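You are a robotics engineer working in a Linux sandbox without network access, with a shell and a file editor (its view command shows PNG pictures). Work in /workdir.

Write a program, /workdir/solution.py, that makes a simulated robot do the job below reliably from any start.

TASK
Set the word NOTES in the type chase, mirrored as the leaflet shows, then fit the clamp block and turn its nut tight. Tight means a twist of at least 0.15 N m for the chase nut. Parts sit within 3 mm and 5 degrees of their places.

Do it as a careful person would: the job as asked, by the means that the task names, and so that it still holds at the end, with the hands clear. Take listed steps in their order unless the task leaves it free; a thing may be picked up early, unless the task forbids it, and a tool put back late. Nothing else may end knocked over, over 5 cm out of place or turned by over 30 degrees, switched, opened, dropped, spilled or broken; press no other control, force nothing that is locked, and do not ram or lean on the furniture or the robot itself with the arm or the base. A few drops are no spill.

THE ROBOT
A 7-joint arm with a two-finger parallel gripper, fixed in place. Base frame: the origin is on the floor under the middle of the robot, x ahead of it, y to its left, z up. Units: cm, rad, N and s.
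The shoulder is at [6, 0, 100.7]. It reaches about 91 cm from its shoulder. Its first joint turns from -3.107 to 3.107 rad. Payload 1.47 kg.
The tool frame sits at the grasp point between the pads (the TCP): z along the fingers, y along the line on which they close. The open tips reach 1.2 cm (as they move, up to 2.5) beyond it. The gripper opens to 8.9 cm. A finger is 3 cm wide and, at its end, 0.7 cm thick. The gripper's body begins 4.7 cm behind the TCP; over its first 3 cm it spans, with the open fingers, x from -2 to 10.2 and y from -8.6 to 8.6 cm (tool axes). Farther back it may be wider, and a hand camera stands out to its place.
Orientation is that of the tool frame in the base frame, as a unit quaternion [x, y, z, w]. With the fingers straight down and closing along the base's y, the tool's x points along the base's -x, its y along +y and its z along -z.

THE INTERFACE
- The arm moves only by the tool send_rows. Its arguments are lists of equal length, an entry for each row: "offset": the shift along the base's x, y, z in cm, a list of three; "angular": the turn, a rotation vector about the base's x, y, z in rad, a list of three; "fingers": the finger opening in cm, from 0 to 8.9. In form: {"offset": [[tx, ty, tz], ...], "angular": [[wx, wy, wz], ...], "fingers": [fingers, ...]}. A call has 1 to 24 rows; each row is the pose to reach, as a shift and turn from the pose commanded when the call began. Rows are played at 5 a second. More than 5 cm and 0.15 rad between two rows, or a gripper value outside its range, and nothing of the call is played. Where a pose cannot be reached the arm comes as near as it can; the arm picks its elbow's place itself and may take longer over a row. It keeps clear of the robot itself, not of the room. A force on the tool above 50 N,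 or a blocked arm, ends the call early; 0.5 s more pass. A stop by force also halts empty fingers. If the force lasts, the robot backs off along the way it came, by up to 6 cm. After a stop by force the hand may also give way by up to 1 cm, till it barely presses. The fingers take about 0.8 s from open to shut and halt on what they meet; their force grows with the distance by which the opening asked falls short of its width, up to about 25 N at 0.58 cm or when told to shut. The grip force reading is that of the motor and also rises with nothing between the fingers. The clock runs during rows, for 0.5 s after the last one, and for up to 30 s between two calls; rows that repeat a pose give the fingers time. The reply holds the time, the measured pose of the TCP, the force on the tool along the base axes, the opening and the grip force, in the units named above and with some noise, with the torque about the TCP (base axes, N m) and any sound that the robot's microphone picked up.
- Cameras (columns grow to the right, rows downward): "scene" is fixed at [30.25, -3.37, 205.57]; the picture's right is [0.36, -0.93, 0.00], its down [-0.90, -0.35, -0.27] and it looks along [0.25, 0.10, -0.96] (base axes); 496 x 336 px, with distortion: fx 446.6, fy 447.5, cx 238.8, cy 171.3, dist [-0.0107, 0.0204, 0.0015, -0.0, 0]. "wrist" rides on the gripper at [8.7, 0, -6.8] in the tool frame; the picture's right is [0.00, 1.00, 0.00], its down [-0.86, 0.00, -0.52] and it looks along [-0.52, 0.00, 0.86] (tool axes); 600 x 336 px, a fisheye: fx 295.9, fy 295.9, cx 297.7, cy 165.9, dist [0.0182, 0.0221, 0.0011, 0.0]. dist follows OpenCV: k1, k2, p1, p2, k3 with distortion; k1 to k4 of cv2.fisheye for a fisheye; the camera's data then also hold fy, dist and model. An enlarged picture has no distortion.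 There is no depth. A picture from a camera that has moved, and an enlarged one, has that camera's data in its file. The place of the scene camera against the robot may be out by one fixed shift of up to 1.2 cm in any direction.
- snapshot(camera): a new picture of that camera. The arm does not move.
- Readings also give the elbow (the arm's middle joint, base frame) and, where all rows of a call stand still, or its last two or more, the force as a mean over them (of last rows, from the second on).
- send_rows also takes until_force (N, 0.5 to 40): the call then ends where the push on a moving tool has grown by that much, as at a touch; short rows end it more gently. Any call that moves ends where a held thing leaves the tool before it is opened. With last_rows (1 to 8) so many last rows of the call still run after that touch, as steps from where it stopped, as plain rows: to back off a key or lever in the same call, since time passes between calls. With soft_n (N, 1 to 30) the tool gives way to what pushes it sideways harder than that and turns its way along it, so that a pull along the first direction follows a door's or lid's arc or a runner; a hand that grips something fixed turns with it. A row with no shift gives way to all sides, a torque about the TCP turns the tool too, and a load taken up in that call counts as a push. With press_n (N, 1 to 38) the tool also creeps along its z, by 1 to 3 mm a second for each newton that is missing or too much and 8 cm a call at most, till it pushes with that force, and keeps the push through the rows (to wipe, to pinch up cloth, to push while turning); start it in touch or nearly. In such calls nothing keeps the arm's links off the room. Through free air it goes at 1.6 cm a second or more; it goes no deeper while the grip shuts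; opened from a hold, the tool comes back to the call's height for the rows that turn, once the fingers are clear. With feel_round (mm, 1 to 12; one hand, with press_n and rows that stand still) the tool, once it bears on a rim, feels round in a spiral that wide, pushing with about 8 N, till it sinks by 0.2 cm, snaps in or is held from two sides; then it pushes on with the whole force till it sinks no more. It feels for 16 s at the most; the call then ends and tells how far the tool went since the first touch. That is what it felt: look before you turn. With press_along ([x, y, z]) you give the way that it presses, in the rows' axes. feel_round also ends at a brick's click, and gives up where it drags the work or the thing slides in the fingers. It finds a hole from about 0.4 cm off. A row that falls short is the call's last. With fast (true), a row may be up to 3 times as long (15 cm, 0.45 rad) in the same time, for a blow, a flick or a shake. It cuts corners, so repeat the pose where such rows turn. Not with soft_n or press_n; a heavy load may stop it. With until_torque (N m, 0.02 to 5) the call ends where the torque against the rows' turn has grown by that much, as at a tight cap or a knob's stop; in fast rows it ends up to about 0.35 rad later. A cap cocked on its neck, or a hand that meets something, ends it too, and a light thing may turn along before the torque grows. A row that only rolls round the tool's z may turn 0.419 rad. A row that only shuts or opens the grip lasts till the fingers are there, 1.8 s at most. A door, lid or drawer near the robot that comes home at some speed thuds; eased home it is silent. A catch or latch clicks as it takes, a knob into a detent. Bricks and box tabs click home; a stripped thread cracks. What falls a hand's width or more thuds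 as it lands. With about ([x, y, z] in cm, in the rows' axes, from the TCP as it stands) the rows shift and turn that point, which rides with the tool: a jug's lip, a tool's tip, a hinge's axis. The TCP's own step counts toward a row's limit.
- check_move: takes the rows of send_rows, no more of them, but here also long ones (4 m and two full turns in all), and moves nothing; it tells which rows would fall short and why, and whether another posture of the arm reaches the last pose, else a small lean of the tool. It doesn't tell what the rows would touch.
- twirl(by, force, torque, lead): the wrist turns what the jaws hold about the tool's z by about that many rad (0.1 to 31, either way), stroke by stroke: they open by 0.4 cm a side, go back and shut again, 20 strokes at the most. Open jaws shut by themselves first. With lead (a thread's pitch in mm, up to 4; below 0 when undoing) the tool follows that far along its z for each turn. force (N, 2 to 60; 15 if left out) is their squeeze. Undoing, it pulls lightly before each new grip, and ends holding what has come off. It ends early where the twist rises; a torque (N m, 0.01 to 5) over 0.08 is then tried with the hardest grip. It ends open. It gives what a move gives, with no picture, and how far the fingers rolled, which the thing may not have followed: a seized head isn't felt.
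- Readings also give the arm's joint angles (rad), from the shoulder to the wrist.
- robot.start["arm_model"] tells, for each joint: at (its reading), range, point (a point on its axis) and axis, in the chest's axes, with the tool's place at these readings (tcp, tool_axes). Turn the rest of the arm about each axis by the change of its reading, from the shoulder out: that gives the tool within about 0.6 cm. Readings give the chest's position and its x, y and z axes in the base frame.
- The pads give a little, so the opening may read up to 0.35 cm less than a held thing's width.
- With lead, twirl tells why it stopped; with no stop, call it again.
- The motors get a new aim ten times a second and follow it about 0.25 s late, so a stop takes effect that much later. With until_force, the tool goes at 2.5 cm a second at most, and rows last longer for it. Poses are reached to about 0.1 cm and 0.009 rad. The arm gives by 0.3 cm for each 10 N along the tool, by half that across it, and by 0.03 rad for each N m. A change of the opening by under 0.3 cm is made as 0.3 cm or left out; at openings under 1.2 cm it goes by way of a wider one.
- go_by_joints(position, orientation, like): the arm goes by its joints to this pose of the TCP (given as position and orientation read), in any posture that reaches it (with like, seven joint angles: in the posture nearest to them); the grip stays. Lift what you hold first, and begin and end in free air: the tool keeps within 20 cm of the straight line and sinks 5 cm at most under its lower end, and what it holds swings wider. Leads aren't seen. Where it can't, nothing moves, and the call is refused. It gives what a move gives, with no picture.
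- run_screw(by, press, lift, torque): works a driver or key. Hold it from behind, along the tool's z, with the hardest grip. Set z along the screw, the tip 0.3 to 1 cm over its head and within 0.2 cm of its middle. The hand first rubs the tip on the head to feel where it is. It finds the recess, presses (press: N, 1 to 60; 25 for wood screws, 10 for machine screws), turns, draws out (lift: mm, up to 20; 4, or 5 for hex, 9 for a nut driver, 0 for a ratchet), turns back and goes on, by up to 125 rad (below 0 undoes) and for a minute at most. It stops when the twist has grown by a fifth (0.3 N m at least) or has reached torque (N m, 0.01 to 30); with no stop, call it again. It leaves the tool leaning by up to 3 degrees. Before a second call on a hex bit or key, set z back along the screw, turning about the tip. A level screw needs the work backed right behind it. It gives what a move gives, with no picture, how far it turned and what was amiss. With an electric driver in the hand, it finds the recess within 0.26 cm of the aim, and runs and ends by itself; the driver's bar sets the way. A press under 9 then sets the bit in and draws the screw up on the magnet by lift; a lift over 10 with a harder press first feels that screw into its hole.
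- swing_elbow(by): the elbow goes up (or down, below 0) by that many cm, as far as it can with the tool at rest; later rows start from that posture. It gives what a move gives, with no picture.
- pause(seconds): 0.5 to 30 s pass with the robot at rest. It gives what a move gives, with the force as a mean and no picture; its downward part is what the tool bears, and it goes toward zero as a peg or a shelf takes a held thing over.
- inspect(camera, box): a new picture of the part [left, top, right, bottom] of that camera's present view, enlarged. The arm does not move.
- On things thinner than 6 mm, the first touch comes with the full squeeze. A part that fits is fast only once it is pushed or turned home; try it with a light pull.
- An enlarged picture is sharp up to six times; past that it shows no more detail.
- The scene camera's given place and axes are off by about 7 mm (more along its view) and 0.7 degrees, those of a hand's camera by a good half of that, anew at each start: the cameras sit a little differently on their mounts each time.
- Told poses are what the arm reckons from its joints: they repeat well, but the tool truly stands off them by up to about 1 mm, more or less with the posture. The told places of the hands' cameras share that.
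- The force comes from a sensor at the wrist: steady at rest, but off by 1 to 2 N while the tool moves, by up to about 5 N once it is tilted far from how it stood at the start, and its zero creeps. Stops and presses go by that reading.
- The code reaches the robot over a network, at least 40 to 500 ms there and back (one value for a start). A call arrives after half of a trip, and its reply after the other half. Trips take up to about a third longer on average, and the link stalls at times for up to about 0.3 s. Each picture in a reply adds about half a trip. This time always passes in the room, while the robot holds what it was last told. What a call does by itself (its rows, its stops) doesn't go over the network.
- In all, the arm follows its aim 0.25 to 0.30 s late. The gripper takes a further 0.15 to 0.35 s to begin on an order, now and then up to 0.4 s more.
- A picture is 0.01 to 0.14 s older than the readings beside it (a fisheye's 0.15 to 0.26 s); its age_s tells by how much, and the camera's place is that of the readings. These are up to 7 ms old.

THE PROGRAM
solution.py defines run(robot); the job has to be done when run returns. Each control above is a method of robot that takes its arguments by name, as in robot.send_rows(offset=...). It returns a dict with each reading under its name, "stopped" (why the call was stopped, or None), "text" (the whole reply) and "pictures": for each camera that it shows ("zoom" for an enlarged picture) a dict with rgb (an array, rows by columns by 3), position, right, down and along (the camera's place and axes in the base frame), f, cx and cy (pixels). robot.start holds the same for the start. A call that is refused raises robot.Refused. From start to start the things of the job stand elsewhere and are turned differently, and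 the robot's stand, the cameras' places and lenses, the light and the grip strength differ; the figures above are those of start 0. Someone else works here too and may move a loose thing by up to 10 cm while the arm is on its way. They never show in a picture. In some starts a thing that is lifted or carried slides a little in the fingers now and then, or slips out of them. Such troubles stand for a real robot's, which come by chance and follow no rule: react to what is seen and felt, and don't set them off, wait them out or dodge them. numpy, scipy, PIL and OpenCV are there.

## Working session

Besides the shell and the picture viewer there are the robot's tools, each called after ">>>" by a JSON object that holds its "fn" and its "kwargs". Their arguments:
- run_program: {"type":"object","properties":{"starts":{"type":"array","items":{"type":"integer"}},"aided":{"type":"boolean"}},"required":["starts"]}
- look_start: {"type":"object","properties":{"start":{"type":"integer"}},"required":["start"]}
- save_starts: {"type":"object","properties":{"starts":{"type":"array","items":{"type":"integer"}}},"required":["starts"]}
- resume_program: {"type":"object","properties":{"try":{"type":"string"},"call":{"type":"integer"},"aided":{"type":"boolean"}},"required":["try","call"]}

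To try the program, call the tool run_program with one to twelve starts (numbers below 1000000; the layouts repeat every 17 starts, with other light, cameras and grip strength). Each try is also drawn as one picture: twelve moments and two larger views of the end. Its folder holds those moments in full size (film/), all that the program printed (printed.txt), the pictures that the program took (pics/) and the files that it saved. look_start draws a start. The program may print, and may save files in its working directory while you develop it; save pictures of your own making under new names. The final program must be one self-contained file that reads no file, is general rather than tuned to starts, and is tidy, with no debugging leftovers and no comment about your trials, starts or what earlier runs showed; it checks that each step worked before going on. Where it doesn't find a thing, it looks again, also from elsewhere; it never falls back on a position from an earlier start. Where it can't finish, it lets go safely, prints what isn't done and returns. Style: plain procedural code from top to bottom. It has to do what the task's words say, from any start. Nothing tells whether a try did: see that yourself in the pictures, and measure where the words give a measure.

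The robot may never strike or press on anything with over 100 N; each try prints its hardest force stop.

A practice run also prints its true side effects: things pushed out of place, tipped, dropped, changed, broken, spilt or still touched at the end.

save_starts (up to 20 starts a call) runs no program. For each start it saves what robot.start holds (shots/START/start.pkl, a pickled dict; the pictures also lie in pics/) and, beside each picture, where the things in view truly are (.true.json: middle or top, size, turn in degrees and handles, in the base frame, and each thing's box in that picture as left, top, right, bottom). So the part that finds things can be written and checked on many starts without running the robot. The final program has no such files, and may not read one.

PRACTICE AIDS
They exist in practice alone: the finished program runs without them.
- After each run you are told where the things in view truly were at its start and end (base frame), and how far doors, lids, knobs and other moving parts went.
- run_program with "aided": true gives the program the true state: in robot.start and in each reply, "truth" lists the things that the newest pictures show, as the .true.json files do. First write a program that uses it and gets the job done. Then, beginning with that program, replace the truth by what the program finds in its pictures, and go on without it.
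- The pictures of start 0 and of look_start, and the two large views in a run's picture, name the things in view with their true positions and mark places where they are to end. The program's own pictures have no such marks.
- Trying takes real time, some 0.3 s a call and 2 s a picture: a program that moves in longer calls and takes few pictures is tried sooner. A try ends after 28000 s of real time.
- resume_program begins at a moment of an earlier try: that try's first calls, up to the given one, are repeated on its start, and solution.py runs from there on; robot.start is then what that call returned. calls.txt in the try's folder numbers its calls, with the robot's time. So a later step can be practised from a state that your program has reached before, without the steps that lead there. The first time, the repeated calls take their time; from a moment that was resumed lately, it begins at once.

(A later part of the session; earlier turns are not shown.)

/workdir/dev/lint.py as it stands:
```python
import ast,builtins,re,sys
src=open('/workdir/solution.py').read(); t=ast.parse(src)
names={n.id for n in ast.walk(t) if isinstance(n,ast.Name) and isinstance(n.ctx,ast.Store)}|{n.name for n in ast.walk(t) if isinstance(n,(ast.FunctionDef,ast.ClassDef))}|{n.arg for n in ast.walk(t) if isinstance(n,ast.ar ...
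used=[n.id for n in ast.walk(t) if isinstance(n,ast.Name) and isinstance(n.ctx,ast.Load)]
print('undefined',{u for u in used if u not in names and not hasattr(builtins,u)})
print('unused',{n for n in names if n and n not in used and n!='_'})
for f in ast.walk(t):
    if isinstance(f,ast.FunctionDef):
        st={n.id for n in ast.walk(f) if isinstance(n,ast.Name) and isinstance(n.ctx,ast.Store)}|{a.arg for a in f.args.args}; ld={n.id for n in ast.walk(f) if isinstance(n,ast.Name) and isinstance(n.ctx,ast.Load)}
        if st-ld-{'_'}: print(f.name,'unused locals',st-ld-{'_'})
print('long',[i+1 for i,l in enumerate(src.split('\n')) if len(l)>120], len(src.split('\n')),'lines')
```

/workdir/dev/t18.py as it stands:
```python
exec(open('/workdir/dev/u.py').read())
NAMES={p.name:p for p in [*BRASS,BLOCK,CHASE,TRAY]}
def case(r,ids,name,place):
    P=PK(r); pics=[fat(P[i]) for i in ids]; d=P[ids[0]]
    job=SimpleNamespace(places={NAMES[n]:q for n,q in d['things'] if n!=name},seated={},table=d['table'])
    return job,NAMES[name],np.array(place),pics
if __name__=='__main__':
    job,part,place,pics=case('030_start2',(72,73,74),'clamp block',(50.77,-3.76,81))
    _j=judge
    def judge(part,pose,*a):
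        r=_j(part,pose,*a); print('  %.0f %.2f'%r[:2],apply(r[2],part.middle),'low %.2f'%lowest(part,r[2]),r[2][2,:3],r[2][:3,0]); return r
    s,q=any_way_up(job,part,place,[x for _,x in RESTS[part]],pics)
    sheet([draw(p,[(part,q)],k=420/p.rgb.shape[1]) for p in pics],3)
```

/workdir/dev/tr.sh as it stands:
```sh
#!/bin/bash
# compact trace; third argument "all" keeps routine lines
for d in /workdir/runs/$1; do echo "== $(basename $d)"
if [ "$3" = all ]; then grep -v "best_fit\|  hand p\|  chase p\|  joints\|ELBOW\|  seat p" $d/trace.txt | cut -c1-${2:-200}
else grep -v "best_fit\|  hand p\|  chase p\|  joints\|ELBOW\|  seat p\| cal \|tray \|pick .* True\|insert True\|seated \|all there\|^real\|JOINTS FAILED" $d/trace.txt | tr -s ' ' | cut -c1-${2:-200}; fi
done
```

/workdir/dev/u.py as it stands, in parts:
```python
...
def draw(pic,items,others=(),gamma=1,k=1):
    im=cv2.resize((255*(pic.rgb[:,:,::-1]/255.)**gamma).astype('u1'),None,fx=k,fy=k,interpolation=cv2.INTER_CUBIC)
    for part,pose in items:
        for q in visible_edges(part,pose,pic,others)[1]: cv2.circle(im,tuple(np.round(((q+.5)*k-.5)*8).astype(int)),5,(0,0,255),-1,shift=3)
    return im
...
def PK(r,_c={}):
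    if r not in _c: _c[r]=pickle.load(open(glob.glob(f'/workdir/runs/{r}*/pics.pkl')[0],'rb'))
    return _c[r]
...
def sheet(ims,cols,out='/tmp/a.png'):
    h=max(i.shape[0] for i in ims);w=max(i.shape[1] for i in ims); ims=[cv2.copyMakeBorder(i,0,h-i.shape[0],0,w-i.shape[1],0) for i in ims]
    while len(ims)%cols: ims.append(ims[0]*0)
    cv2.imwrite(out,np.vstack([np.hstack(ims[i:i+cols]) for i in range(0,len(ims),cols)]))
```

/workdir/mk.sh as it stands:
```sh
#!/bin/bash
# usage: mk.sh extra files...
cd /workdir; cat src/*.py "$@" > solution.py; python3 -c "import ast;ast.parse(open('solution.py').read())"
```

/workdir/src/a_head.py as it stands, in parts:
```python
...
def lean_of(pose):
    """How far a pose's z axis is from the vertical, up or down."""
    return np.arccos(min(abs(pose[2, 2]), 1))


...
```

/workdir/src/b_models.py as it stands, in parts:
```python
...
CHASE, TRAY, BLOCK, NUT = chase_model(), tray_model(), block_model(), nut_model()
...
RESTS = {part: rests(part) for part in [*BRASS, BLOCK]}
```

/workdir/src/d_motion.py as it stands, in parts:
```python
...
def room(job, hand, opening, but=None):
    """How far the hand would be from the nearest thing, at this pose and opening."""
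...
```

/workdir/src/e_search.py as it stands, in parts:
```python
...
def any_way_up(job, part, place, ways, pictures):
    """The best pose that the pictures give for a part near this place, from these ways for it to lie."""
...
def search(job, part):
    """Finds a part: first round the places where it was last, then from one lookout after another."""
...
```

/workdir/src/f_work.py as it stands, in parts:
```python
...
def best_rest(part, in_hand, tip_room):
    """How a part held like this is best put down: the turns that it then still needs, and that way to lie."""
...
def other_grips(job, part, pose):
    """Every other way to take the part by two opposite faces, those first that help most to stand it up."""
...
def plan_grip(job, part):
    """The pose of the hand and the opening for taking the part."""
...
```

```bash
cd /workdir && cat > /tmp/t2.py <<'EOF'
__name__='x'
exec(open('/workdir/dev/t18.py').read())
job,part,place,pics=case('030_start2',(72,73,74),'clamp block',(50.77,-3.76,81))
s,q=any_way_up(job,part,place,[x for _,x in RESTS[part]],pics)
d=PK('030_start2')[72]
job.leaflet,job.leaflet_half=d['leaflet']; job.shoulder=np.array([6,0,100.7]); job.out_of_reach=[]
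job.places[part]=q
print(s, inv(job.places[CHASE])@q)
g=other_grips(job,part,q); print(len(g))
try:
    h,o=plan_grip(job,part); print(inv(job.places[CHASE])@h,o,lean_of(h),room(job,h,o), best_rest(part,inv(h)@q,.1)[0])
except Stuck as e: print(e)
sheet([draw(p,[(part,q)],k=500/p.rgb.shape[1]) for p in pics],3,'/tmp/b.png')
EOF
python3 /tmp/t2.py; sleep 200; cat /tmp/t19.txt
```

```text
0.8618783420752403 [[ 0.826 -0.18  -0.534  4.808]
 [ 0.563  0.223  0.796  0.486]
 [-0.024 -0.958  0.285  1.878]
 [ 0.     0.     0.     1.   ]]
3225
[[-0.805 -0.534  0.258  2.677]
 [-0.376  0.796  0.475 -0.246]
 [-0.459  0.285 -0.841  5.15 ]
 [ 0.     0.     0.     1.   ]] 4.08 0.5715426023269607 0.2461780943662026 1
020_start28 62 clamp block old 0.62 [54.23 29.06 74.7 ] new 0.84 [54.27 29.1  74.73] up [0.01 1.   0.  ] 90s
022_start28 45 type T old 0.89 [49.02 44.16 77.34] new 0.90 [49.   44.16 77.32] up [-0.01  0.01  1.  ] 58s
030_start2 36 type E old 0.94 [44.89 21.28 75.01] new 0.94 [44.89 21.29 75.05] up [-1.   -0.01  0.01] 43s
030_start2 72 clamp block old 0.77 [52.09 -2.77 73.03] new 0.86 [51.17 -4.   76.33] up [-0.02 -0.96  0.29] 92s
030_start5 59 type N old 0.93 [56.14 -5.54 74.66] new 0.94 [56.14 -5.54 74.63] up [ 1.    0.   -0.02] 65s
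030_start5 70 type N old 0.96 [ 50.41 -22.81  74.73] new 0.96 [ 50.41 -22.81  74.73] up [ 1.   -0.01  0.01] 52s
030_start5 88 clamp block old 0.93 [ 65.83 -33.86  74.81] new 0.93 [ 65.82 -33.85  74.82] up [ 0. -1.  0.] 50s
030_start6 30 type S old 0.95 [60.97  5.33 78.27] new 0.95 [60.97  5.34 78.31] up [-0.93 -0.3   0.23] 78s
030_start6 49 type E old 0.87 [59.65 22.61 75.45] new 0.87 [59.65 22.61 75.42] up [-0.   -1.    0.02] 51s
030_start6 62 type E old 0.86 [58.46 27.72 75.52] new 0.86 [58.46 27.72 75.56] up [-0.   -1.    0.02] 52s
030_start6 79 type T old 0.96 [61.2   1.7  78.23] new 0.96 [61.17  1.7  78.16] up [ 0.01 -0.27  0.96] 59s
030_start7 31 type S old 0.92 [55.75  9.44 75.42] new 0.92 [55.75  9.44 75.41] up [-0. -0.  1.] 40s
030_start7 48 type E old 0.64 [59.06  6.54 74.9 ] new 0.95 [58.99  6.61 75.38] up [-0.81 -0.34  0.48] 51s
030_start7 79 type T old 0.38 [57.95 -0.75 75.59] new 0.27 [57.83 -1.01 75.39] up [0.97 0.21 0.15] 96s
030_start7 82 type T old 0.95 [60.09  0.04 79.56] new 0.95 [60.09  0.04 79.59] up [-0.  0.  1.] 55s
030_start7 99 type O old 0.97 [60.81 -9.46 76.03] new 0.97 [60.81 -9.47 76.07] up [-0. -0. -1.] 54s
030_start7 109 type O old 0.94 [ 48.98 -23.72  74.74] new 0.94 [ 48.99 -23.72  74.76] up [-1.    0.01  0.04] 41s
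030_start7 142 nut old 0.83 [72.11 -2.55 74.88] new 0.96 [72.1  -2.55 74.9 ] up [-1.   -0.05  0.  ] 17s
030_start7 153 nut old 0.87 [ 60.83 -12.01  76.15] new 0.86 [ 60.83 -12.02  76.13] up [-0.01  0.   -1.  ] 21s
030_start7 160 nut old 0.87 [ 60.83 -12.    76.21] new 0.86 [ 60.84 -12.    76.13] up [ 0.01 -0.   -1.  ] 22s
```

View /tmp/b.png

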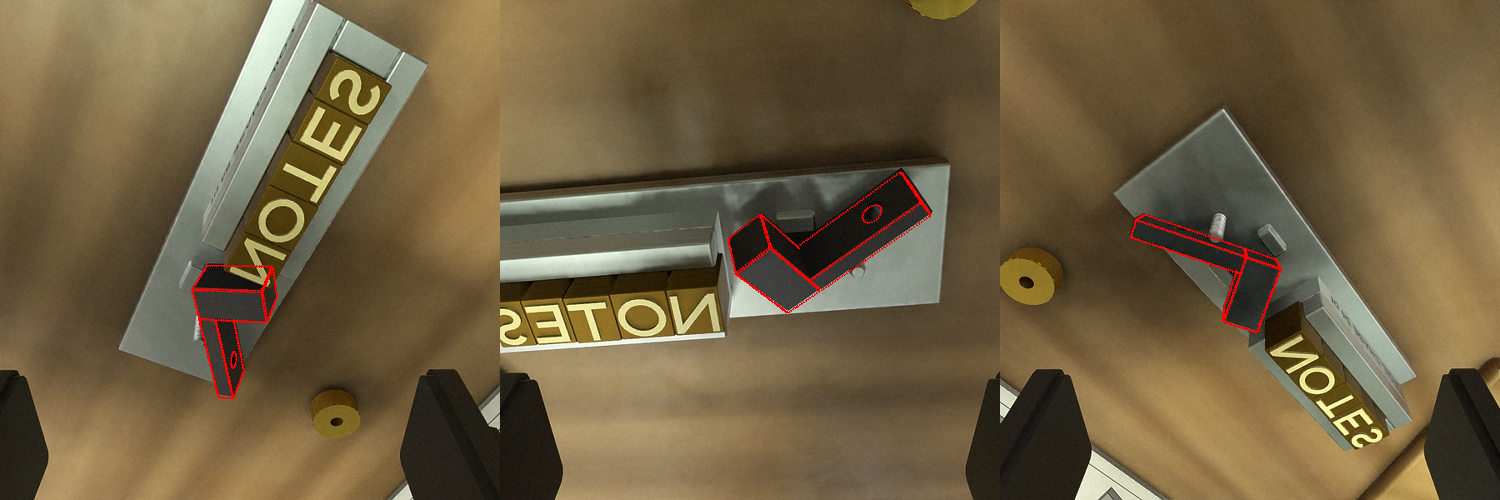

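```bash
cd /workdir && ./mk.sh && python3 dev/lint.py && ./mk.sh dev/trace.py
```

```text
undefined set()
unused {'tangent', 'run'}
long [] 1628 lines
```

>>> {"fn": "run_program", "kwargs": {"starts": [43,44,47,48,49,50,38,46,51,45,42]}}

```text
start 43: the program ran to its end; ended at 570 s after 287 calls; force stops 0; side effects: none; picture: runs/031_start43/film.png
truly, at the start (base frame, cm): letter s type middle [59.1, 23.3, 75.7], turned -80.0 degrees; letter e type middle [50.5, 34.6, 75.7], turned -80.0 degrees; letter t type middle [57.4, 33.2, 75.7], turned -80.0 degrees; letter o type middle [52.2, 24.7, 75.7], turned -80.0 degrees; letter n type middle [53.0, 19.8, 75.7], turned -80.0 degrees; clamp block middle [53.3, -2.2, 75.5], turned -124.0 degrees; chase nut middle [63.6, -24.0, 74.7], turned 102.0 degrees; letter m type middle [51.3, 29.6, 75.7], turned -80.0 degrees; type tray middle [55.0, 27.7, 74.5], turned -80.0 degrees; letter h type middle [58.2, 28.3, 75.7], turned -80.0 degrees; type chase middle [65.8, 3.0, 75.8], turned -90.0 degrees
truly, at the end (base frame, cm): letter s type middle [65.8, 9.9, 77.6], turned -90.0 degrees; letter e type middle [65.8, 8.5, 77.6], turned -90.0 degrees; letter t type middle [65.8, 7.1, 77.6], turned -90.0 degrees; letter o type middle [65.8, 5.4, 77.6], turned -90.0 degrees; letter n type middle [65.8, 3.6, 77.6], turned -90.0 degrees; clamp block middle [65.8, -0.4, 76.5], turned -89.0 degrees; chase nut middle [65.8, -2.0, 76.5], turned 90.0 degrees; type chase middle [65.8, 3.0, 75.8], turned -90.0 degrees; leaflet middle [91.2, -6.9, 87.3], turned -94.0 degrees; letter h type middle [58.2, 28.3, 75.7], turned -80.0 degrees; type tray middle [55.0, 27.7, 74.5], turned -80.0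 degrees; letter m type middle [51.3, 29.6, 75.7], turned -80.0 degrees
The clamp block is not where it was seen.
NOTES is set and clamped; the nut took 0.24 N m.

start 44: the program ran to its end; ended at 599 s after 299 calls; force stops 0; side effects: none; picture: runs/031_start44/film.png
truly, at the start (base frame, cm): letter s type middle [65.0, 27.3, 75.7], turned -78.0 degrees; letter e type middle [56.0, 38.2, 75.7], turned -78.0 degrees; letter t type middle [62.9, 37.1, 75.7], turned -78.0 degrees; letter o type middle [58.0, 28.4, 75.7], turned -78.0 degrees; letter n type middle [59.0, 23.5, 75.7], turned -78.0 degrees; clamp block middle [57.0, -9.3, 75.5], turned 67.0 degrees; chase nut middle [69.2, -12.3, 74.7], turned 168.0 degrees; type chase middle [65.8, 3.0, 75.8], turned -90.0 degrees; leaflet middle [85.2, -4.0, 87.3], turned -88.0 degrees
truly, at the end (base frame, cm): letter s type middle [65.8, 9.9, 77.6], turned -90.0 degrees; letter e type middle [65.8, 8.6, 77.6], turned -90.0 degrees; letter t type middle [65.8, 7.1, 77.6], turned -90.0 degrees; letter o type middle [65.7, 5.4, 77.6], turned -90.0 degrees; letter n type middle [65.7, 3.6, 77.6], turned -91.0 degrees; clamp block middle [65.7, -0.3, 76.5], turned -91.0 degrees; chase nut middle [65.7, -1.9, 76.5], turned 144.0 degrees; type chase middle [65.8, 3.0, 75.8], turned -90.0 degrees; leaflet middle [85.2, -4.0, 87.3], turned -88.0 degrees; letter h type middle [64.0, 32.2, 75.7], turned -78.0 degrees; type tray middle [60.7, 31.5, 74.5], turned -78.0 degrees; letter m type middle [57.0, 33.3, 75.7], turned -78.0 degrees
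NOTES is set and clamped; the nut took 0.28 N m.

start 47: the program ran to its end; ended at 687 s after 301 calls; force stops 0; side effects: none; picture: runs/031_start47/film.png
truly, at the start (base frame, cm): letter s type middle [61.2, 20.0, 75.7], turned -101.0 degrees; letter e type middle [57.1, 33.5, 75.7], turned -101.0 degrees; letter t type middle [63.1, 29.8, 75.7], turned -101.0 degrees; letter o type middle [55.2, 23.7, 75.7], turned -101.0 degrees; letter n type middle [54.3, 18.8, 75.7], turned -101.0 degrees; clamp block middle [47.4, 2.4, 75.5], turned 0.0 degrees; chase nut middle [67.8, 2.2, 74.7], turned -165.0 degrees; type chase middle [60.8, -2.0, 75.8], turned -90.0 degrees; letter h type middle [62.2, 24.9, 75.7], turned -101.0 degrees; type tray middle [58.9, 25.5, 74.5], turned -101.0 degrees; letter m type middle [56.2, 28.6, 75.7], turned -101.0 degrees; leaflet middle [82.5, -2.8, 87.3], turned -92.0 degrees
truly, at the end (base frame, cm): letter s type middle [60.8, 4.8, 77.6], turned -90.0 degrees; letter e type middle [60.8, 3.5, 77.6], turned -90.0 degrees; letter t type middle [60.8, 2.0, 77.6], turned -90.0 degrees; letter o type middle [60.8, 0.3, 77.6], turned -90.0 degrees; letter n type middle [60.8, -1.4, 77.6], turned -90.0 degrees; clamp block middle [60.8, -5.5, 76.5], turned -90.0 degrees; chase nut middle [60.7, -7.0, 76.5], turned -168.0 degrees; type chase middle [60.8, -2.0, 75.8], turned -90.0 degrees; leaflet middle [82.5, -2.8, 87.3], turned -92.0 degrees; letter h type middle [62.2, 24.9, 75.7], turned -101.0 degrees; type tray middle [58.9, 25.5, 74.5], turned -101.0 degrees; letter m type middle [56.2, 28.6, 75.7], turned -101.0 degrees
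NOTES is set and clamped; the nut took 0.32 N m.

start 48: the program ran to its end; ended at 529 s after 281 calls; force stops 0; side effects: none; picture: runs/031_start48/film.png
truly, at the start (base frame, cm): letter s type middle [57.1, 29.2, 75.7], turned -112.0 degrees; letter e type middle [55.7, 43.3, 75.7], turned -112.0 degrees; letter t type middle [60.9, 38.4, 75.7], turned -112.0 degrees; letter o type middle [51.9, 34.0, 75.7], turned -112.0 degrees; letter n type middle [50.0, 29.4, 75.7], turned -112.0 degrees; clamp block middle [39.5, 9.4, 75.5], turned -68.0 degrees; chase nut middle [64.9, -3.5, 74.7], turned -137.0 degrees; letter m type middle [53.8, 38.6, 75.7], turned -112.0 degrees; type tray middle [55.9, 35.1, 74.5], turned -112.0 degrees; letter h type middle [59.0, 33.8, 75.7], turned -112.0 degrees; type chase middle [55.8, 8.0, 75.8], turned -90.0 degrees
truly, at the end (base frame, cm): letter s type middle [55.8, 14.9, 77.6], turned -90.0 degrees; letter e type middle [55.8, 13.5, 77.6], turned -90.0 degrees; letter t type middle [55.8, 12.1, 77.6], turned -90.0 degrees; letter o type middle [55.7, 10.4, 77.6], turned -90.0 degrees; letter n type middle [55.7, 8.6, 77.6], turned -91.0 degrees; clamp block middle [55.7, 4.6, 76.5], turned -91.0 degrees; chase nut middle [55.8, 3.0, 76.5], turned -149.0 degrees; type chase middle [55.8, 8.0, 75.8], turned -90.0 degrees; leaflet middle [80.2, 1.6, 87.3], turned -88.0 degrees; letter h type middle [59.0, 33.8, 75.7], turned -112.0 degrees; type tray middle [55.9, 35.1, 74.5], turned -112.0 degrees; letter m type middle [53.8, 38.6, 75.7], turned -112.0 degrees
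NOTES is set and clamped; the nut took 0.27 N m.

start 49: the program ran to its end; ended at 673 s after 358 calls; force stops 0; side effects: none; picture: runs/031_start49/film.png
truly, at the start (base frame, cm): letter s type middle [64.8, 12.6, 75.7], turned -106.0 degrees; letter e type middle [61.8, 26.4, 75.7], turned -106.0 degrees; letter t type middle [67.5, 22.2, 75.7], turned -106.0 degrees; letter o type middle [59.1, 16.8, 75.7], turned -106.0 degrees; letter n type middle [57.7, 12.0, 75.7], turned -106.0 degrees; clamp block middle [64.3, -29.4, 75.5], turned 94.0 degrees; chase nut middle [58.5, -24.0, 74.7], turned 76.0 degrees; type chase middle [60.8, -7.0, 75.8], turned -90.0 degrees
truly, at the end (base frame, cm): letter s type middle [60.8, -0.1, 77.6], turned -90.0 degrees; letter e type middle [60.8, -1.5, 77.6], turned -90.0 degrees; letter t type middle [60.7, -2.9, 77.6], turned -90.0 degrees; letter o type middle [60.8, -4.6, 77.6], turned -90.0 degrees; letter n type middle [60.7, -6.4, 77.6], turned -90.0 degrees; clamp block middle [60.7, -10.4, 76.5], turned -91.0 degrees; chase nut middle [60.7, -12.0, 76.5], turned 54.0 degrees; type chase middle [60.8, -7.0, 75.8], turned -90.0 degrees; leaflet middle [87.8, -5.9, 87.3], turned -91.0 degrees; letter h type middle [66.1, 17.4, 75.7], turned -106.0 degrees; type tray middle [62.9, 18.3, 74.5], turned -106.0 degrees; letter m type middle [60.4, 21.6, 75.7], turned -106.0 degrees
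The type N has slipped out of the fingers.
NOTES is set and clamped; the nut took 0.28 N m.

start 50: the program ran to its end; ended at 544 s after 279 calls; force stops 0; side effects: none; picture: runs/031_start50/film.png
truly, at the start (base frame, cm): letter s type middle [65.2, 14.6, 75.7], turned -98.0 degrees; letter e type middle [60.4, 27.9, 75.7], turned -98.0 degrees; letter t type middle [66.6, 24.5, 75.7], turned -98.0 degrees; letter o type middle [59.0, 18.0, 75.7], turned -98.0 degrees; letter n type middle [58.3, 13.0, 75.7], turned -98.0 degrees; clamp block middle [66.9, -22.9, 75.5], turned -59.0 degrees; chase nut middle [57.0, -0.7, 74.7], turned -86.0 degrees; letter m type middle [59.7, 22.9, 75.7], turned -98.0 degrees; type tray middle [62.6, 20.0, 74.5], turned -98.0 degrees; letter h type middle [65.9, 19.5, 75.7], turned -98.0 degrees
truly, at the end (base frame, cm): letter s type middle [65.8, -0.1, 77.6], turned -90.0 degrees; letter e type middle [65.8, -1.5, 77.6], turned -90.0 degrees; letter t type middle [65.8, -2.9, 77.6], turned -90.0 degrees; letter o type middle [65.8, -4.6, 77.6], turned -90.0 degrees; letter n type middle [65.8, -6.4, 77.6], turned -90.0 degrees; clamp block middle [65.8, -10.4, 76.5], turned -89.0 degrees; chase nut middle [65.8, -12.0, 76.5], turned -101.0 degrees; type chase middle [65.8, -7.0, 75.8], turned -90.0 degrees; leaflet middle [84.7, -0.4, 87.3], turned -91.0 degrees; letter h type middle [65.9, 19.5, 75.7], turned -98.0 degrees; type tray middle [62.6, 20.0, 74.5], turned -98.0 degrees; letter m type middle [59.7, 22.9, 75.7], turned -98.0 degrees
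NOTES is set and clamped; the nut took 0.33 N m.

start 38: the program ran to its end; ended at 670 s after 332 calls; force stops 0; side effects: none; picture: runs/031_start38/film.png
truly, at the start (base frame, cm): letter s type middle [76.5, 10.1, 75.7], turned -74.0 degrees; letter e type middle [66.7, 20.3, 75.7], turned -74.0 degrees; letter t type middle [73.7, 19.7, 75.7], turned -74.0 degrees; letter o type middle [69.5, 10.7, 75.7], turned -74.0 degrees; letter n type middle [70.8, 5.9, 75.7], turned -74.0 degrees; clamp block middle [56.0, 3.5, 75.5], turned -122.0 degrees; chase nut middle [58.0, -13.3, 74.7], turned 170.0 degrees; type chase middle [70.8, -12.0, 75.8], turned -90.0 degrees; letter m type middle [68.1, 15.5, 75.7], turned -74.0 degrees; type tray middle [71.9, 14.0, 74.5], turned -74.0 degrees; letter h type middle [75.1, 14.9, 75.7], turned -74.0 degrees
truly, at the end (base frame, cm): letter s type middle [70.8, -5.1, 77.6], turned -90.0 degrees; letter e type middle [70.8, -6.5, 77.6], turned -90.0 degrees; letter t type middle [70.7, -7.9, 77.6], turned -90.0 degrees; letter o type middle [70.7, -9.6, 77.6], turned -90.0 degrees; letter n type middle [70.8, -11.4, 77.6], turned -90.0 degrees; clamp block middle [70.7, -15.5, 76.5], turned -90.0 degrees; chase nut middle [70.7, -17.0, 76.5], turned 156.0 degrees; type chase middle [70.8, -12.0, 75.8], turned -90.0 degrees; leaflet middle [87.5, -22.7, 87.3], turned -92.0 degrees; type tray middle [71.9, 14.0, 74.5], turned -74.0 degrees; letter h type middle [75.1, 14.9, 75.7], turned -74.0 degrees; letter m type middle [68.1, 15.5, 75.7], turned -74.0 degrees
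The type T has slipped out of the fingers.
NOTES is set and clamped; the nut took 0.30 N m.

start 46: the program ran to its end; ended at 559 s after 277 calls; force stops 0; side effects: none; picture: runs/031_start46/film.png
truly, at the start (base frame, cm): letter s type middle [51.4, 23.6, 75.7], turned -95.0 degrees; letter e type middle [45.9, 36.6, 75.7], turned -95.0 degrees; letter t type middle [52.3, 33.6, 75.7], turned -95.0 degrees; letter o type middle [45.1, 26.7, 75.7], turned -95.0 degrees; letter n type middle [44.6, 21.7, 75.7], turned -95.0 degrees; clamp block middle [51.3, 4.7, 75.5], turned -56.0 degrees; chase nut middle [62.4, -17.5, 74.7], turned 110.0 degrees; letter h type middle [51.9, 28.6, 75.7], turned -95.0 degrees; type tray middle [48.6, 28.9, 74.5], turned -95.0 degrees; letter m type middle [45.5, 31.6, 75.7], turned -95.0 degrees; type chase middle [60.8, 3.0, 75.8], turned -90.0 degrees; leaflet middle [81.4, 8.9, 87.3], turned -74.0 degrees
truly, at the end (base frame, cm): letter s type middle [60.8, 9.9, 77.6], turned -90.0 degrees; letter e type middle [60.8, 8.5, 77.6], turned -91.0 degrees; letter t type middle [60.8, 7.1, 77.6], turned -91.0 degrees; letter o type middle [60.8, 5.4, 77.6], turned -91.0 degrees; letter n type middle [60.7, 3.6, 77.6], turned -91.0 degrees; clamp block middle [60.7, -0.4, 76.5], turned -90.0 degrees; chase nut middle [60.7, -2.0, 76.5], turned 103.0 degrees; type chase middle [60.7, 3.0, 75.8], turned -90.0 degrees; leaflet middle [81.4, 8.9, 87.3], turned -74.0 degrees; letter h type middle [51.9, 28.6, 75.7], turned -95.0 degrees; type tray middle [48.6, 28.9, 74.5], turned -95.0 degrees; letter m type middle [45.5, 31.6, 75.7], turned -95.0 degrees
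NOTES is set and clamped; the nut took 0.29 N m.

start 51: the program ran to its end; ended at 1108 s after 514 calls; force stops 0; side effects: none; picture: runs/031_start51/film.png
truly, at the start (base frame, cm): letter s type middle [73.6, 22.7, 75.7], turned -77.0 degrees; letter e type middle [64.5, 33.5, 75.7], turned -77.0 degrees; letter t type middle [71.4, 32.5, 75.7], turned -77.0 degrees; letter o type middle [66.6, 23.7, 75.7], turned -77.0 degrees; letter n type middle [67.7, 18.9, 75.7], turned -77.0 degrees; clamp block middle [75.7, -20.6, 75.5], turned 28.0 degrees; chase nut middle [68.0, -15.9, 74.7], turned 85.0 degrees; type chase middle [65.8, -2.0, 75.8], turned -90.0 degrees
truly, at the end (base frame, cm): letter s type middle [65.8, 4.9, 77.6], turned -90.0 degrees; letter e type middle [65.8, 3.5, 77.6], turned -90.0 degrees; letter t type middle [65.8, 2.1, 77.6], turned -90.0 degrees; letter o type middle [65.8, 0.4, 77.6], turned -90.0 degrees; letter n type middle [65.8, -1.4, 77.6], turned -90.0 degrees; clamp block middle [65.8, -5.5, 76.5], turned -90.0 degrees; chase nut middle [65.8, -7.0, 76.5], turned 58.0 degrees; type chase middle [65.8, -2.0, 75.8], turned -90.0 degrees; leaflet middle [93.2, 0.1, 87.3], turned -91.0 degrees; type tray middle [69.3, 26.9, 74.5], turned -77.0 degrees; letter h type middle [72.5, 27.6, 75.7], turned -77.0 degrees; letter m type middle [65.5, 28.6, 75.7], turned -77.0 degrees
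The type E has slipped out of the fingers.
The type O has slipped out of the fingers.
The clamp block has slipped out of the fingers.
The fingers did not get the clamp block.
NOTES is set and clamped; the nut took 0.29 N m.

start 45: the program ran to its end; ended at 591 s after 321 calls; force stops 0; side effects: none; picture: runs/031_start45/film.png
truly, at the start (base frame, cm): letter s type middle [35.9, 55.1, 75.7], turned -53.0 degrees; letter e type middle [23.1, 61.1, 75.7], turned -53.0 degrees; letter t type middle [29.9, 63.1, 75.7], turned -53.0 degrees; letter o type middle [29.1, 53.1, 75.7], turned -53.0 degrees; letter n type middle [32.1, 49.1, 75.7], turned -53.0 degrees; clamp block middle [58.4, 21.8, 75.5], turned -146.0 degrees; chase nut middle [79.4, 38.8, 74.7], turned -118.0 degrees; type chase middle [51.5, 41.6, 75.8], turned -45.0 degrees
truly, at the end (base frame, cm): letter s type middle [46.6, 46.4, 77.6], turned -45.0 degrees; letter e type middle [47.6, 45.5, 77.6], turned -45.0 degrees; letter t type middle [48.6, 44.4, 77.6], turned -45.0 degrees; letter o type middle [49.8, 43.2, 77.6], turned -45.0 degrees; letter n type middle [51.0, 41.9, 77.6], turned -45.0 degrees; clamp block middle [53.9, 39.2, 76.5], turned -45.0 degrees; chase nut middle [55.0, 38.0, 76.5], turned -93.0 degrees; type chase middle [51.5, 41.5, 75.8], turned -45.0 degrees; leaflet middle [64.8, 61.5, 87.3], turned -48.0 degrees; letter h type middle [32.9, 59.1, 75.7], turned -53.0 degrees; type tray middle [30.3, 57.1, 74.5], turned -53.0 degrees; letter m type middle [26.1, 57.1, 75.7], turned -53.0 degrees
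NOTES is set and clamped; the nut took 0.27 N m.

start 42: the program ran to its end; ended at 757 s after 353 calls; force stops 0; side effects: none; picture: runs/031_start42/film.png
truly, at the start (base frame, cm): letter s type middle [76.1, 12.4, 75.7], turned -96.0 degrees; letter e type middle [70.8, 25.5, 75.7], turned -96.0 degrees; letter t type middle [77.1, 22.4, 75.7], turned -96.0 degrees; letter o type middle [69.8, 15.6, 75.7], turned -96.0 degrees; letter n type middle [69.3, 10.6, 75.7], turned -96.0 degrees; clamp block middle [72.2, -30.9, 75.5], turned -46.0 degrees; chase nut middle [54.2, -14.4, 74.7], turned -84.0 degrees
truly, at the end (base frame, cm): letter s type middle [70.8, -0.1, 77.6], turned -90.0 degrees; letter e type middle [70.8, -1.5, 77.6], turned -90.0 degrees; letter t type middle [70.8, -2.9, 77.6], turned -90.0 degrees; letter o type middle [70.8, -4.6, 77.6], turned -90.0 degrees; letter n type middle [70.8, -6.4, 77.6], turned -90.0 degrees; clamp block middle [70.8, -10.4, 76.5], turned -90.0 degrees; chase nut middle [70.8, -12.0, 76.5], turned -96.0 degrees; type chase middle [70.8, -7.0, 75.8], turned -90.0 degrees; leaflet middle [96.5, -3.7, 87.3], turned -93.0 degrees; letter h type middle [76.6, 17.4, 75.7], turned -96.0 degrees; type tray middle [73.3, 17.7, 74.5], turned -96.0 degrees; letter m type middle [70.3, 20.5, 75.7], turned -96.0 degrees
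The clamp block is not where it was seen.
NOTES is set and clamped; the nut took 0.24 N m.
```

```bash
cd /workdir; dev/tr.sh '031*' 170
```

```text
== 031_start38
 95.8 SLID p19 [0.47 0.94 0.95 0.94 0.94] [ 0.1 -0. -0.39] [ 0. -0.8 0.1] 1.87
 106.5 RETRY [0.28 0.04 0.86]
 111.7 RETRY [0.35 0.11 0.92]
 174.0 SLIP stopped in row 5: the held thing left the tool; the commanded pose is now the measured one 0.0 dict_values([[array([73.79, 19.79, 78.18])]])
 208.6 SLID p35 [0.63 0.95 0.95 0.95 0.95] [ 0.09 0. -0.29] [ 0. -1.8 -0.1] 1.87
 219.7 RETRY [0.34 0.06 1.02]
 224.7 RETRY [0.22 0.07 1.08]
 384.4 felt [-0.07 -0. 0. ] [-0.3, -1.3, -0.9]
 646.0 twist 0.300 turns 6.01 0.32/2.30
== 031_start42
 91.3 SLID p19 [0.53 0.91 0.91 0.91 0.92] [-0.27 0. -0.12] [ 0.2 -0.1 1. ] 1.91
 126.8 SLID p24 [0.51 0.88 0.88 0.88 0.88] [ 0.12 -0.01 -0.49] [-0.1 -1.5 -0. ] 1.87
 141.8 GRIP type T lean 0.25 roll 0.00 2.6500000000000004
 148.3 GRIP type T lean 0.25 roll 0.00 2.6500000000000004
 156.4 SLID p27 [0.88 0.99 0.99 0.99 0.96] [ 0. -0.08 -0.24] [0.4 0.1 0.2] 1.56
 156.4 CANNOT SEAT 0.25 0.0
 170.8 PUT DOWN [60.12 39.48 79.62] lean 0.25 [0.354, 0.923, 0.316, 1.216, 0.0, 1.04, -1.648]
 206.9 NOT AT SEAT p31 type T [0.94] False
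 223.9 ANYWAY [32, 33, 34] type T [70.78 -2.92 77.48] 0.90 mid [70.75 -2.98 77.22] up [-0. -0. 1.] z [ 0. -0. 1.]
 375.6 pick clamp block False 3.96
 402.4 ANYWAY [61, 62, 63] clamp block [ 46.37 -34.97 74.27] 0.26 mid [ 47.03 -35.03 76.25] up [ 1. 0.02 -0.07] z [ 0. -1. -0.07]
 402.4 ANYWAY [61, 62, 63] clamp block [ 46.37 -34.97 74.27] 0.27 mid [ 45.39 -31.83 77.63] up [-0.63 -0.02 -0.77] z [ 0.43 -0.47 -0.77]
 451.7 ANYWAY [64, 65, 66] clamp block [ 45.53 -22.13 75.67] 0.31 mid [ 45.87 -23.2 76.3 ] up [ 0.78 0. -0.63] z [-0.13 0.77 -0.63]
 451.7 ANYWAY [64, 65, 66] clamp block [ 45.53 -22.13 75.67] 0.28 mid [ 46.28 -23.72 75.53] up [ 0.54 -0.84 -0.12] z [-0.99 -0.01 -0.12]
 500.5 GRIP clamp block lean 0.01 roll 0.00 2.98
 514.7 GRIP clamp block lean 0.01 roll 0.00 2.98
 535.2 felt [0.03 0. 0. ] [0.4, -0.5, -1.0]
 735.3 twist 0.240 turns 6.08 0.23/2.31
== 031_start43
 240.0 RETRY [0.29 0.03 0.99]
 244.7 RETRY [0.27 0.07 1.07]
 284.4 pick clamp block False 4.0
 310.9 SLID p47 [0.77 0.88 0.88 0.82 0.73] [ 0.13 -0. -0.16] [0.1 0.1 0.1] 1.87
 322.3 felt [-0.07 0. 0. ] [0.2, -1.0, -0.8]
 546.5 twist 0.240 turns 6.07 0.25/2.31
== 031_start44
 246.4 SLID p36 [0.45 0.91 0.91 0.91 0.91] [-0.2 0. -0.08] [0.1 0.7 0.1] 1.88
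 314.0 felt [-0.05 0. 0. ] [-0.1, -1.4, -1.0]
 348.4 RETRY [0.01 0.03 0.6 ]
 575.7 twist 0.280 turns 6.04 0.26/2.33
== 031_start45
 168.4 SLID p41 [0.65 0.98 0.98 0.98 0.98] [ 0.05 -0.01 -0.32] [-0.3 -1.4 0.2] 1.88
 205.2 RETRY [ 0.26 -0. 0.98]
 209.7 RETRY [0.34 0.04 1.06]
 264.9 SLID p52 [0.46 0.89 0.89 0.89 0.9 ] [ 0.09 0. -0.31] [-0. -0.8 -0. ] 1.88
 268.0 SLID p53 [0.5 0.89 0.89 0.88 0.89] [ 0.08 -0. -0.32] [ 0.1 -1.8 -0.1] 1.88
 324.3 felt [-0.01 0. 0. ] [1.2, -0.5, -1.5]
 333.9 GRIP nut lean 0.95 roll -0.00 3.5800000000000005
 344.6 GRIP nut lean 0.95 roll 0.00 3.5800000000000005
 352.5 CANNOT SEAT 0.94 0.9218627190111424
 369.2 PUT DOWN [59.19 16.87 79.37] lean 0.94 [-0.152, 0.782, 0.185, 1.618, 0.801, 1.246, -2.361]
 569.2 twist 0.270 turns 6.07 0.27/2.33
== 031_start46
 321.4 felt [-0.06 0. 0. ] [0.5, -1.2, -1.1]
 356.3 RETRY [-0.05 0. 0.48]
 361.1 RETRY [-0.11 0.08 0.48]
 535.5 twist 0.290 turns 6.03 0.30/2.31
== 031_start47
 366.1 felt [-0.19 0. 0. ] [-0.1, -1.4, -0.9]
 660.4 twist 0.320 turns 6.03 0.33/2.32
 682.9 NOT AT SEAT p54 clamp block [0.8] False
== 031_start48
 193.2 SLID p35 [0.65 0.98 0.98 0.98 0.98] [-0.25 -0.01 -0.06] [-0.4 0.5 -0. ] 1.87
 302.5 felt [0.05 0. 0. ] [-0.1, -1.1, -1.1]
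 333.7 RETRY [0.01 0.06 0.62]
 507.5 twist 0.270 turns 6.03 0.27/2.48
== 031_start49
 98.7 SLID p22 [0.62 0.96 0.96 0.96 0.96] [-0.23 -0. -0.12] [-0.1 0.7 0.3] 1.87
 108.0 RETRY [0.25 0. 0.89]
 112.7 RETRY [0.32 0.12 1.03]
 142.8 SLID p27 [0.64 0.91 0.91 0.91 0.91] [ 0.09 -0. -0.3 ] [ 0. -1.8 0.1] 1.87
 215.3 SLID p34 [0.61 0.99 0.99 0.99 0.99] [-0.19 -0. -0.07] [-0.1 0.7 0.3] 1.87
 258.9 SLIP stopped in row 5: the held thing left the tool; the commanded pose is now the measured one 0.0 dict_values([[array([57.68, 11.84, 78.18])]])
 292.9 SLID p45 [0.51 0.89 0.89 0.89 0.89] [ 0.11 0. -0.3 ] [ 0.2 -1. 0. ] 1.87
 379.4 felt [0.05 0. 0. ] [0.3, -1.3, -1.1]
 411.9 RETRY [-0.05 0.02 0.63]
 416.3 RETRY [-0.03 0.02 0.64]
 420.8 RETRY [-0.02 -0.12 0.61]
 425.3 RETRY [-0.03 0.12 0.64]
 429.8 RETRY [ 0.14 -0.06 0.61]
 651.0 twist 0.280 turns 6.04 0.29/2.32
== 031_start50
 202.9 SLID p32 [0.53 1. 1. 1. 1. ] [-0.2 -0.01 -0.05] [-0.3 0.7 -0. ] 1.89
 212.9 RETRY [0.29 0.01 1.03]
 217.6 RETRY [0.36 0.08 1.07]
 309.3 felt [ 0.12 -0. 0. ] [-0.5, -1.0, -0.7]
 341.6 RETRY [0.03 0.12 0.63]
 521.3 twist 0.330 turns 6.10 0.04/2.33 0.17/2.33 0.34/2.33
== 031_start51
 136.4 SLIP stopped in row 5: the held thing left the tool; the commanded pose is now the measured one 0.0 dict_values([[array([64.44, 33.6 , 78.11])]])
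 193.0 GRIP type T lean 0.06 roll 0.06 2.97
 198.4 GRIP type T lean 0.05 roll 0.05 2.97
 243.9 SLIP stopped in row 6: the held thing left the tool; the commanded pose is now the measured one 0.0 dict_values([[array([66.11, 9.29, 80.68])]])
 276.3 ANYWAY [49, 50, 51] type O [66.05 17.53 74.27] 0.91 mid [65.96 17.27 75.27] up [1. 0. 0.01] z [-0.16 0.99 0.01]
 311.8 CANNOT SEAT 1.57 -3.2557365067720525
 323.5 PUT DOWN [54.35 11.38 80.01] lean 0.00 [0.264, 0.337, -0.033, 2.131, 0.021, 0.674, -0.014]
 323.5 GRIP type O lean 1.12 roll 0.00 2.97
 333.7 GRIP type O lean 1.12 roll -0.00 2.97
 343.0 SLID p55 [0.3 0.8 0.93 0.93 0.94] [-0.36 0.05 -0.61] [ -0.4 -17.1 0.2] 1.87
 343.0 CANNOT SEAT 0.75 0.0
 355.3 PUT DOWN [54.84 13.22 80.31] lean 0.83 [0.672, 0.572, -0.12, 1.88, -0.789, 1.155, 2.403]
 355.3 GRIP type O lean 1.12 roll 0.00 2.97
 359.8 GRIP type O lean 1.12 roll -0.00 2.97
 368.6 SLID p57 [0.25 0.81 0.96 0.6 0.91] [-0.24 0.01 -0.68] [ -0.1 -24.3 -0. ] 1.87
 368.6 CANNOT SEAT 0.88 0.0
 381.2 PUT DOWN [54.99 12.86 80.64] lean 0.69 [0.62, 0.501, -0.127, 1.936, -0.707, 1.044, 2.311]
 381.2 GRIP type O lean 1.12 roll 0.00 2.97
 385.9 GRIP type O lean 1.12 roll -0.00 2.97
 394.6 SLID p59 [0.25 0.81 0.97 0.95 0.98] [-0.24 0.01 -0.68] [ 0.3 -24.8 0.3] 1.87
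 394.6 CANNOT SEAT 0.88 0.0
 407.5 PUT DOWN [54.98 12.91 80.32] lean 0.69 [0.644, 0.511, -0.15, 1.934, -0.7, 1.037, 2.32]
 407.5 GRIP type O lean 1.12 roll 0.00 2.97
 412.2 GRIP type O lean 1.12 roll -0.00 2.97
 421.0 SLID p61 [0.25 0.83 0.93 0.97 0.97] [-0.21 -0.01 -0.61] [ -0. -20.8 -0.2] 1.87
 421.0 CANNOT SEAT 0.82 0.0
 433.6 PUT DOWN [54.92 13.12 80.26] lean 0.76 [0.691, 0.546, -0.173, 1.904, -0.721, 1.087, 2.34]
 433.6 GRIP type O lean 1.12 roll 0.00 2.97
 438.1 GRIP type O lean 1.12 roll 0.00 2.97
 446.8 CANNOT SEAT 0.44 0.0
 465.7 PUT DOWN [54.84 13.34 80.07] lean 0.44 [0.461, 0.424, -0.044, 2.014, -0.562, 0.866, -0.974]
 588.2 GRIP clamp block lean 0.01 roll -0.01 2.98
 602.2 SLIP stopped in row 19: the held thing left the tool; the commanded pose is now the measured one 0.0 dict_values([[array([ 70.69, -12.98, 81.05])]])
 629.9 ANYWAY [84, 85, 86] clamp block [ 70.69 -12.98 81.05] 0.58 mid [ 66.57 -14.03 74.79] up [-0.03 -1. -0.07] z [ 1. 0.02 -0.07]
 629.9 ANYWAY [84, 85, 86] clamp block [ 70.69 -12.98 81.05] 0.31 mid [ 65.55 -14.35 78.99] up [-0.79 -0.07 -0.61] z [ 0.01 0.79 -0.61]
 684.0 pick clamp block False 4.03
 711.0 ANYWAY [91, 92, 93] clamp block [ 67.11 -20.3 74.28] 0.91 mid [ 66.78 -20.05 74.79] up [ 0.01 1. -0.01] z [ 1. 0.02 -0.01]
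 745.0 CANNOT SEAT 1.56 -14.385972563989771
 759.1 PUT DOWN [ 55.11 -22.42 79.38] lean 0.03 [-0.325, 0.48, -0.115, 1.925, 0.096, 0.763, -0.073]
 759.1 GRIP clamp block lean 1.12 roll 0.00 2.6500000000000004
 769.3 GRIP clamp block lean 1.12 roll 0.00 2.6500000000000004
 778.0 CANNOT SEAT 0.45 0.0
 794.1 PUT DOWN [ 56.06 -22.92 79.72] lean 0.45 [-0.195, 0.557, -0.099, 1.82, -0.501, 0.915, -1.052]
 820.5 felt [-0.14 0. 0. ] [-0.2, -0.9, -0.5]
1084.4 twist 0.290 turns 6.03 0.28/2.31
1104.3 NOT AT SEAT p108 clamp block [0.86] False
```

View /workdir/runs/031_start51/film.png

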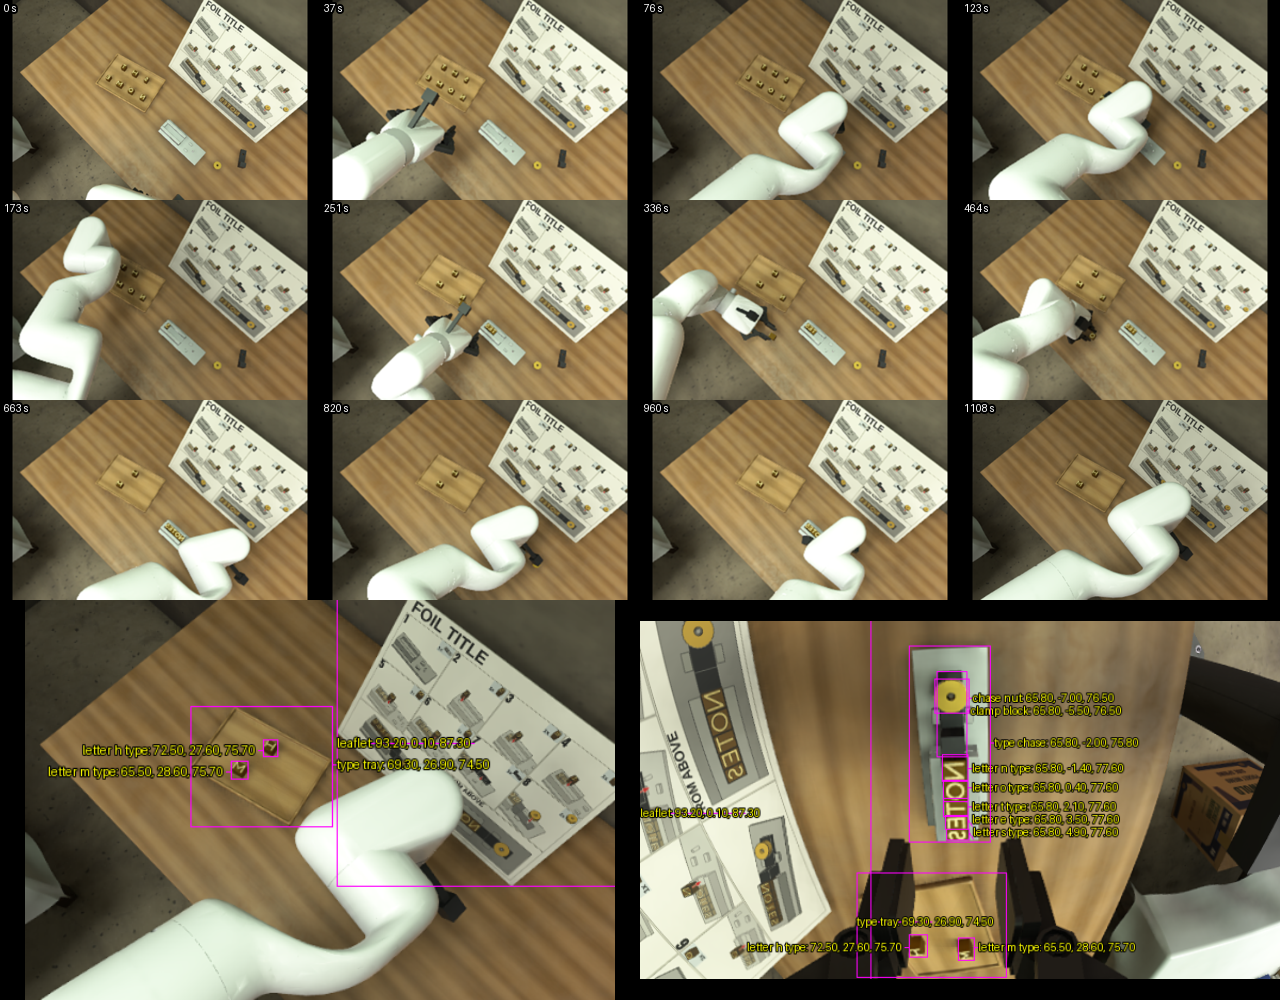

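```bash
cd /workdir && cat > /tmp/s.py <<'EOF'
import re,glob,numpy as np,sys
np.set_printoptions(precision=3,suppress=True)
D={}
for f in sorted(glob.glob('/workdir/runs/%s/trace.txt'%sys.argv[1])):
    n=0; ins=None
    for l in open(f):
        if 'RETRY' in l: n+=1
        m=re.search(r'insert True \[(.*?)\]',l)
        if m: ins=np.array(m[1].split(),float)
        m=re.search(r'seated (.*?) \[(.*?)\] \[(.*?)\]',l)
        if m:
            D.setdefault(m[1],[]).append(np.r_[ins,np.array(m[2].split(),float),float(m[3].split()[2]),n]); 
            if n: print(f.split('/')[-2],m[1],n,ins,m[2])
            n=0
for k,v in D.items():
    v=np.array(v); print(k,'mean',v.mean(0),'\n      sd',v.std(0))
EOF
python3 /tmp/s.py '031*'; grep -h "clamp block" runs/031_start{47,51}/trace.txt | grep -i "seat" | tr -s ' '
```

```text
031_start38 type S 2 [ 0.08 -0.01 -0.09] -0.07 -0.05  0.  
031_start38 type T 2 [ 0.12 -0.01  0.04]  0.11 -0.04  0.  
031_start43 type N 2 [-0.12 -0.04  0.06] -0.07 -0.05 -0.01
031_start44 nut 1 [-0.08 -0.04  0.1 ] -0.05 -0.02 -0.  
031_start45 type T 2 [ 0.04 -0.04  0.06] -0.06 -0.    0.  
031_start46 nut 2 [-0.   -0.15  0.  ] -0.04 -0.01 -0.01
031_start48 nut 1 [-0.1  -0.04  0.1 ] -0.03 -0.    0.  
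031_start49 type S 2 [ 0.01 -0.03 -0.01] -0.07 -0.03  0.  
031_start49 nut 5 [-0.2  -0.08  0.12] -0.04  0.   -0.  
031_start50 type O 2 [ 0.05 -0.06  0.06]  0.04 -0.02 -0.01
031_start50 nut 1 [-0.1  -0.06  0.12] -0.04 -0.01  0.  
type S mean [-0.005  0.005  0.007 -0.074 -0.009  0.    -0.409  0.364] 
      sd [0.041 0.032 0.049 0.014 0.024 0.    0.444 0.771]
type E mean [-0.025  0.015  0.017 -0.036  0.011 -0.002  0.173  0.   ] 
      sd [0.037 0.027 0.049 0.014 0.028 0.004 0.316 0.   ]
type T mean [ 0.017  0.001  0.075 -0.023  0.003 -0.025  0.091  0.364] 
      sd [0.106 0.034 0.048 0.063 0.028 0.078 0.337 0.771]
type O mean [-0.011 -0.003  0.035 -0.025 -0.008 -0.002  0.218  0.182] 
      sd [0.04  0.025 0.044 0.048 0.026 0.004 0.655 0.575]
type N mean [-0.024 -0.003  0.013 -0.032 -0.014 -0.006 -0.073  0.182] 
      sd [0.061 0.025 0.051 0.027 0.023 0.005 0.166 0.575]
clamp block mean [-0.011  0.034 -0.055 -0.044  0.015 -0.003 -0.118  0.   ] 
      sd [0.024 0.02  0.061 0.101 0.026 0.006 0.255 0.   ]
nut mean [-0.062 -0.036  0.057 -0.04  -0.005 -0.002  0.     0.909] 
      sd [0.06  0.048 0.08  0.009 0.007 0.004 0.    1.443]
 377.2 seat p47 clamp block [0.94] [ 0.18 0.01 -0.02] [-0. -0. 0.2]
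 377.2 seated clamp block [ 0.18 0.01 -0.02] [-0. -0. 0.2]
 682.9 NOT AT SEAT p54 clamp block [0.8] False
 682.9 seat p55 clamp block [0.9] [ 0.12 0.04 -0.02] [-0. -0. 0.4]
 830.6 seat p101 clamp block [0.94] [ 0.15 0.01 -0.01] [-0. -0. 0.1]
 830.6 seated clamp block [ 0.15 0.01 -0.01] [-0. -0. 0.1]
1104.3 NOT AT SEAT p108 clamp block [0.86] False
1104.3 seat p109 clamp block [0.89] [ 0.18 0.04 -0.01] [-0. -0. 0.3]
```

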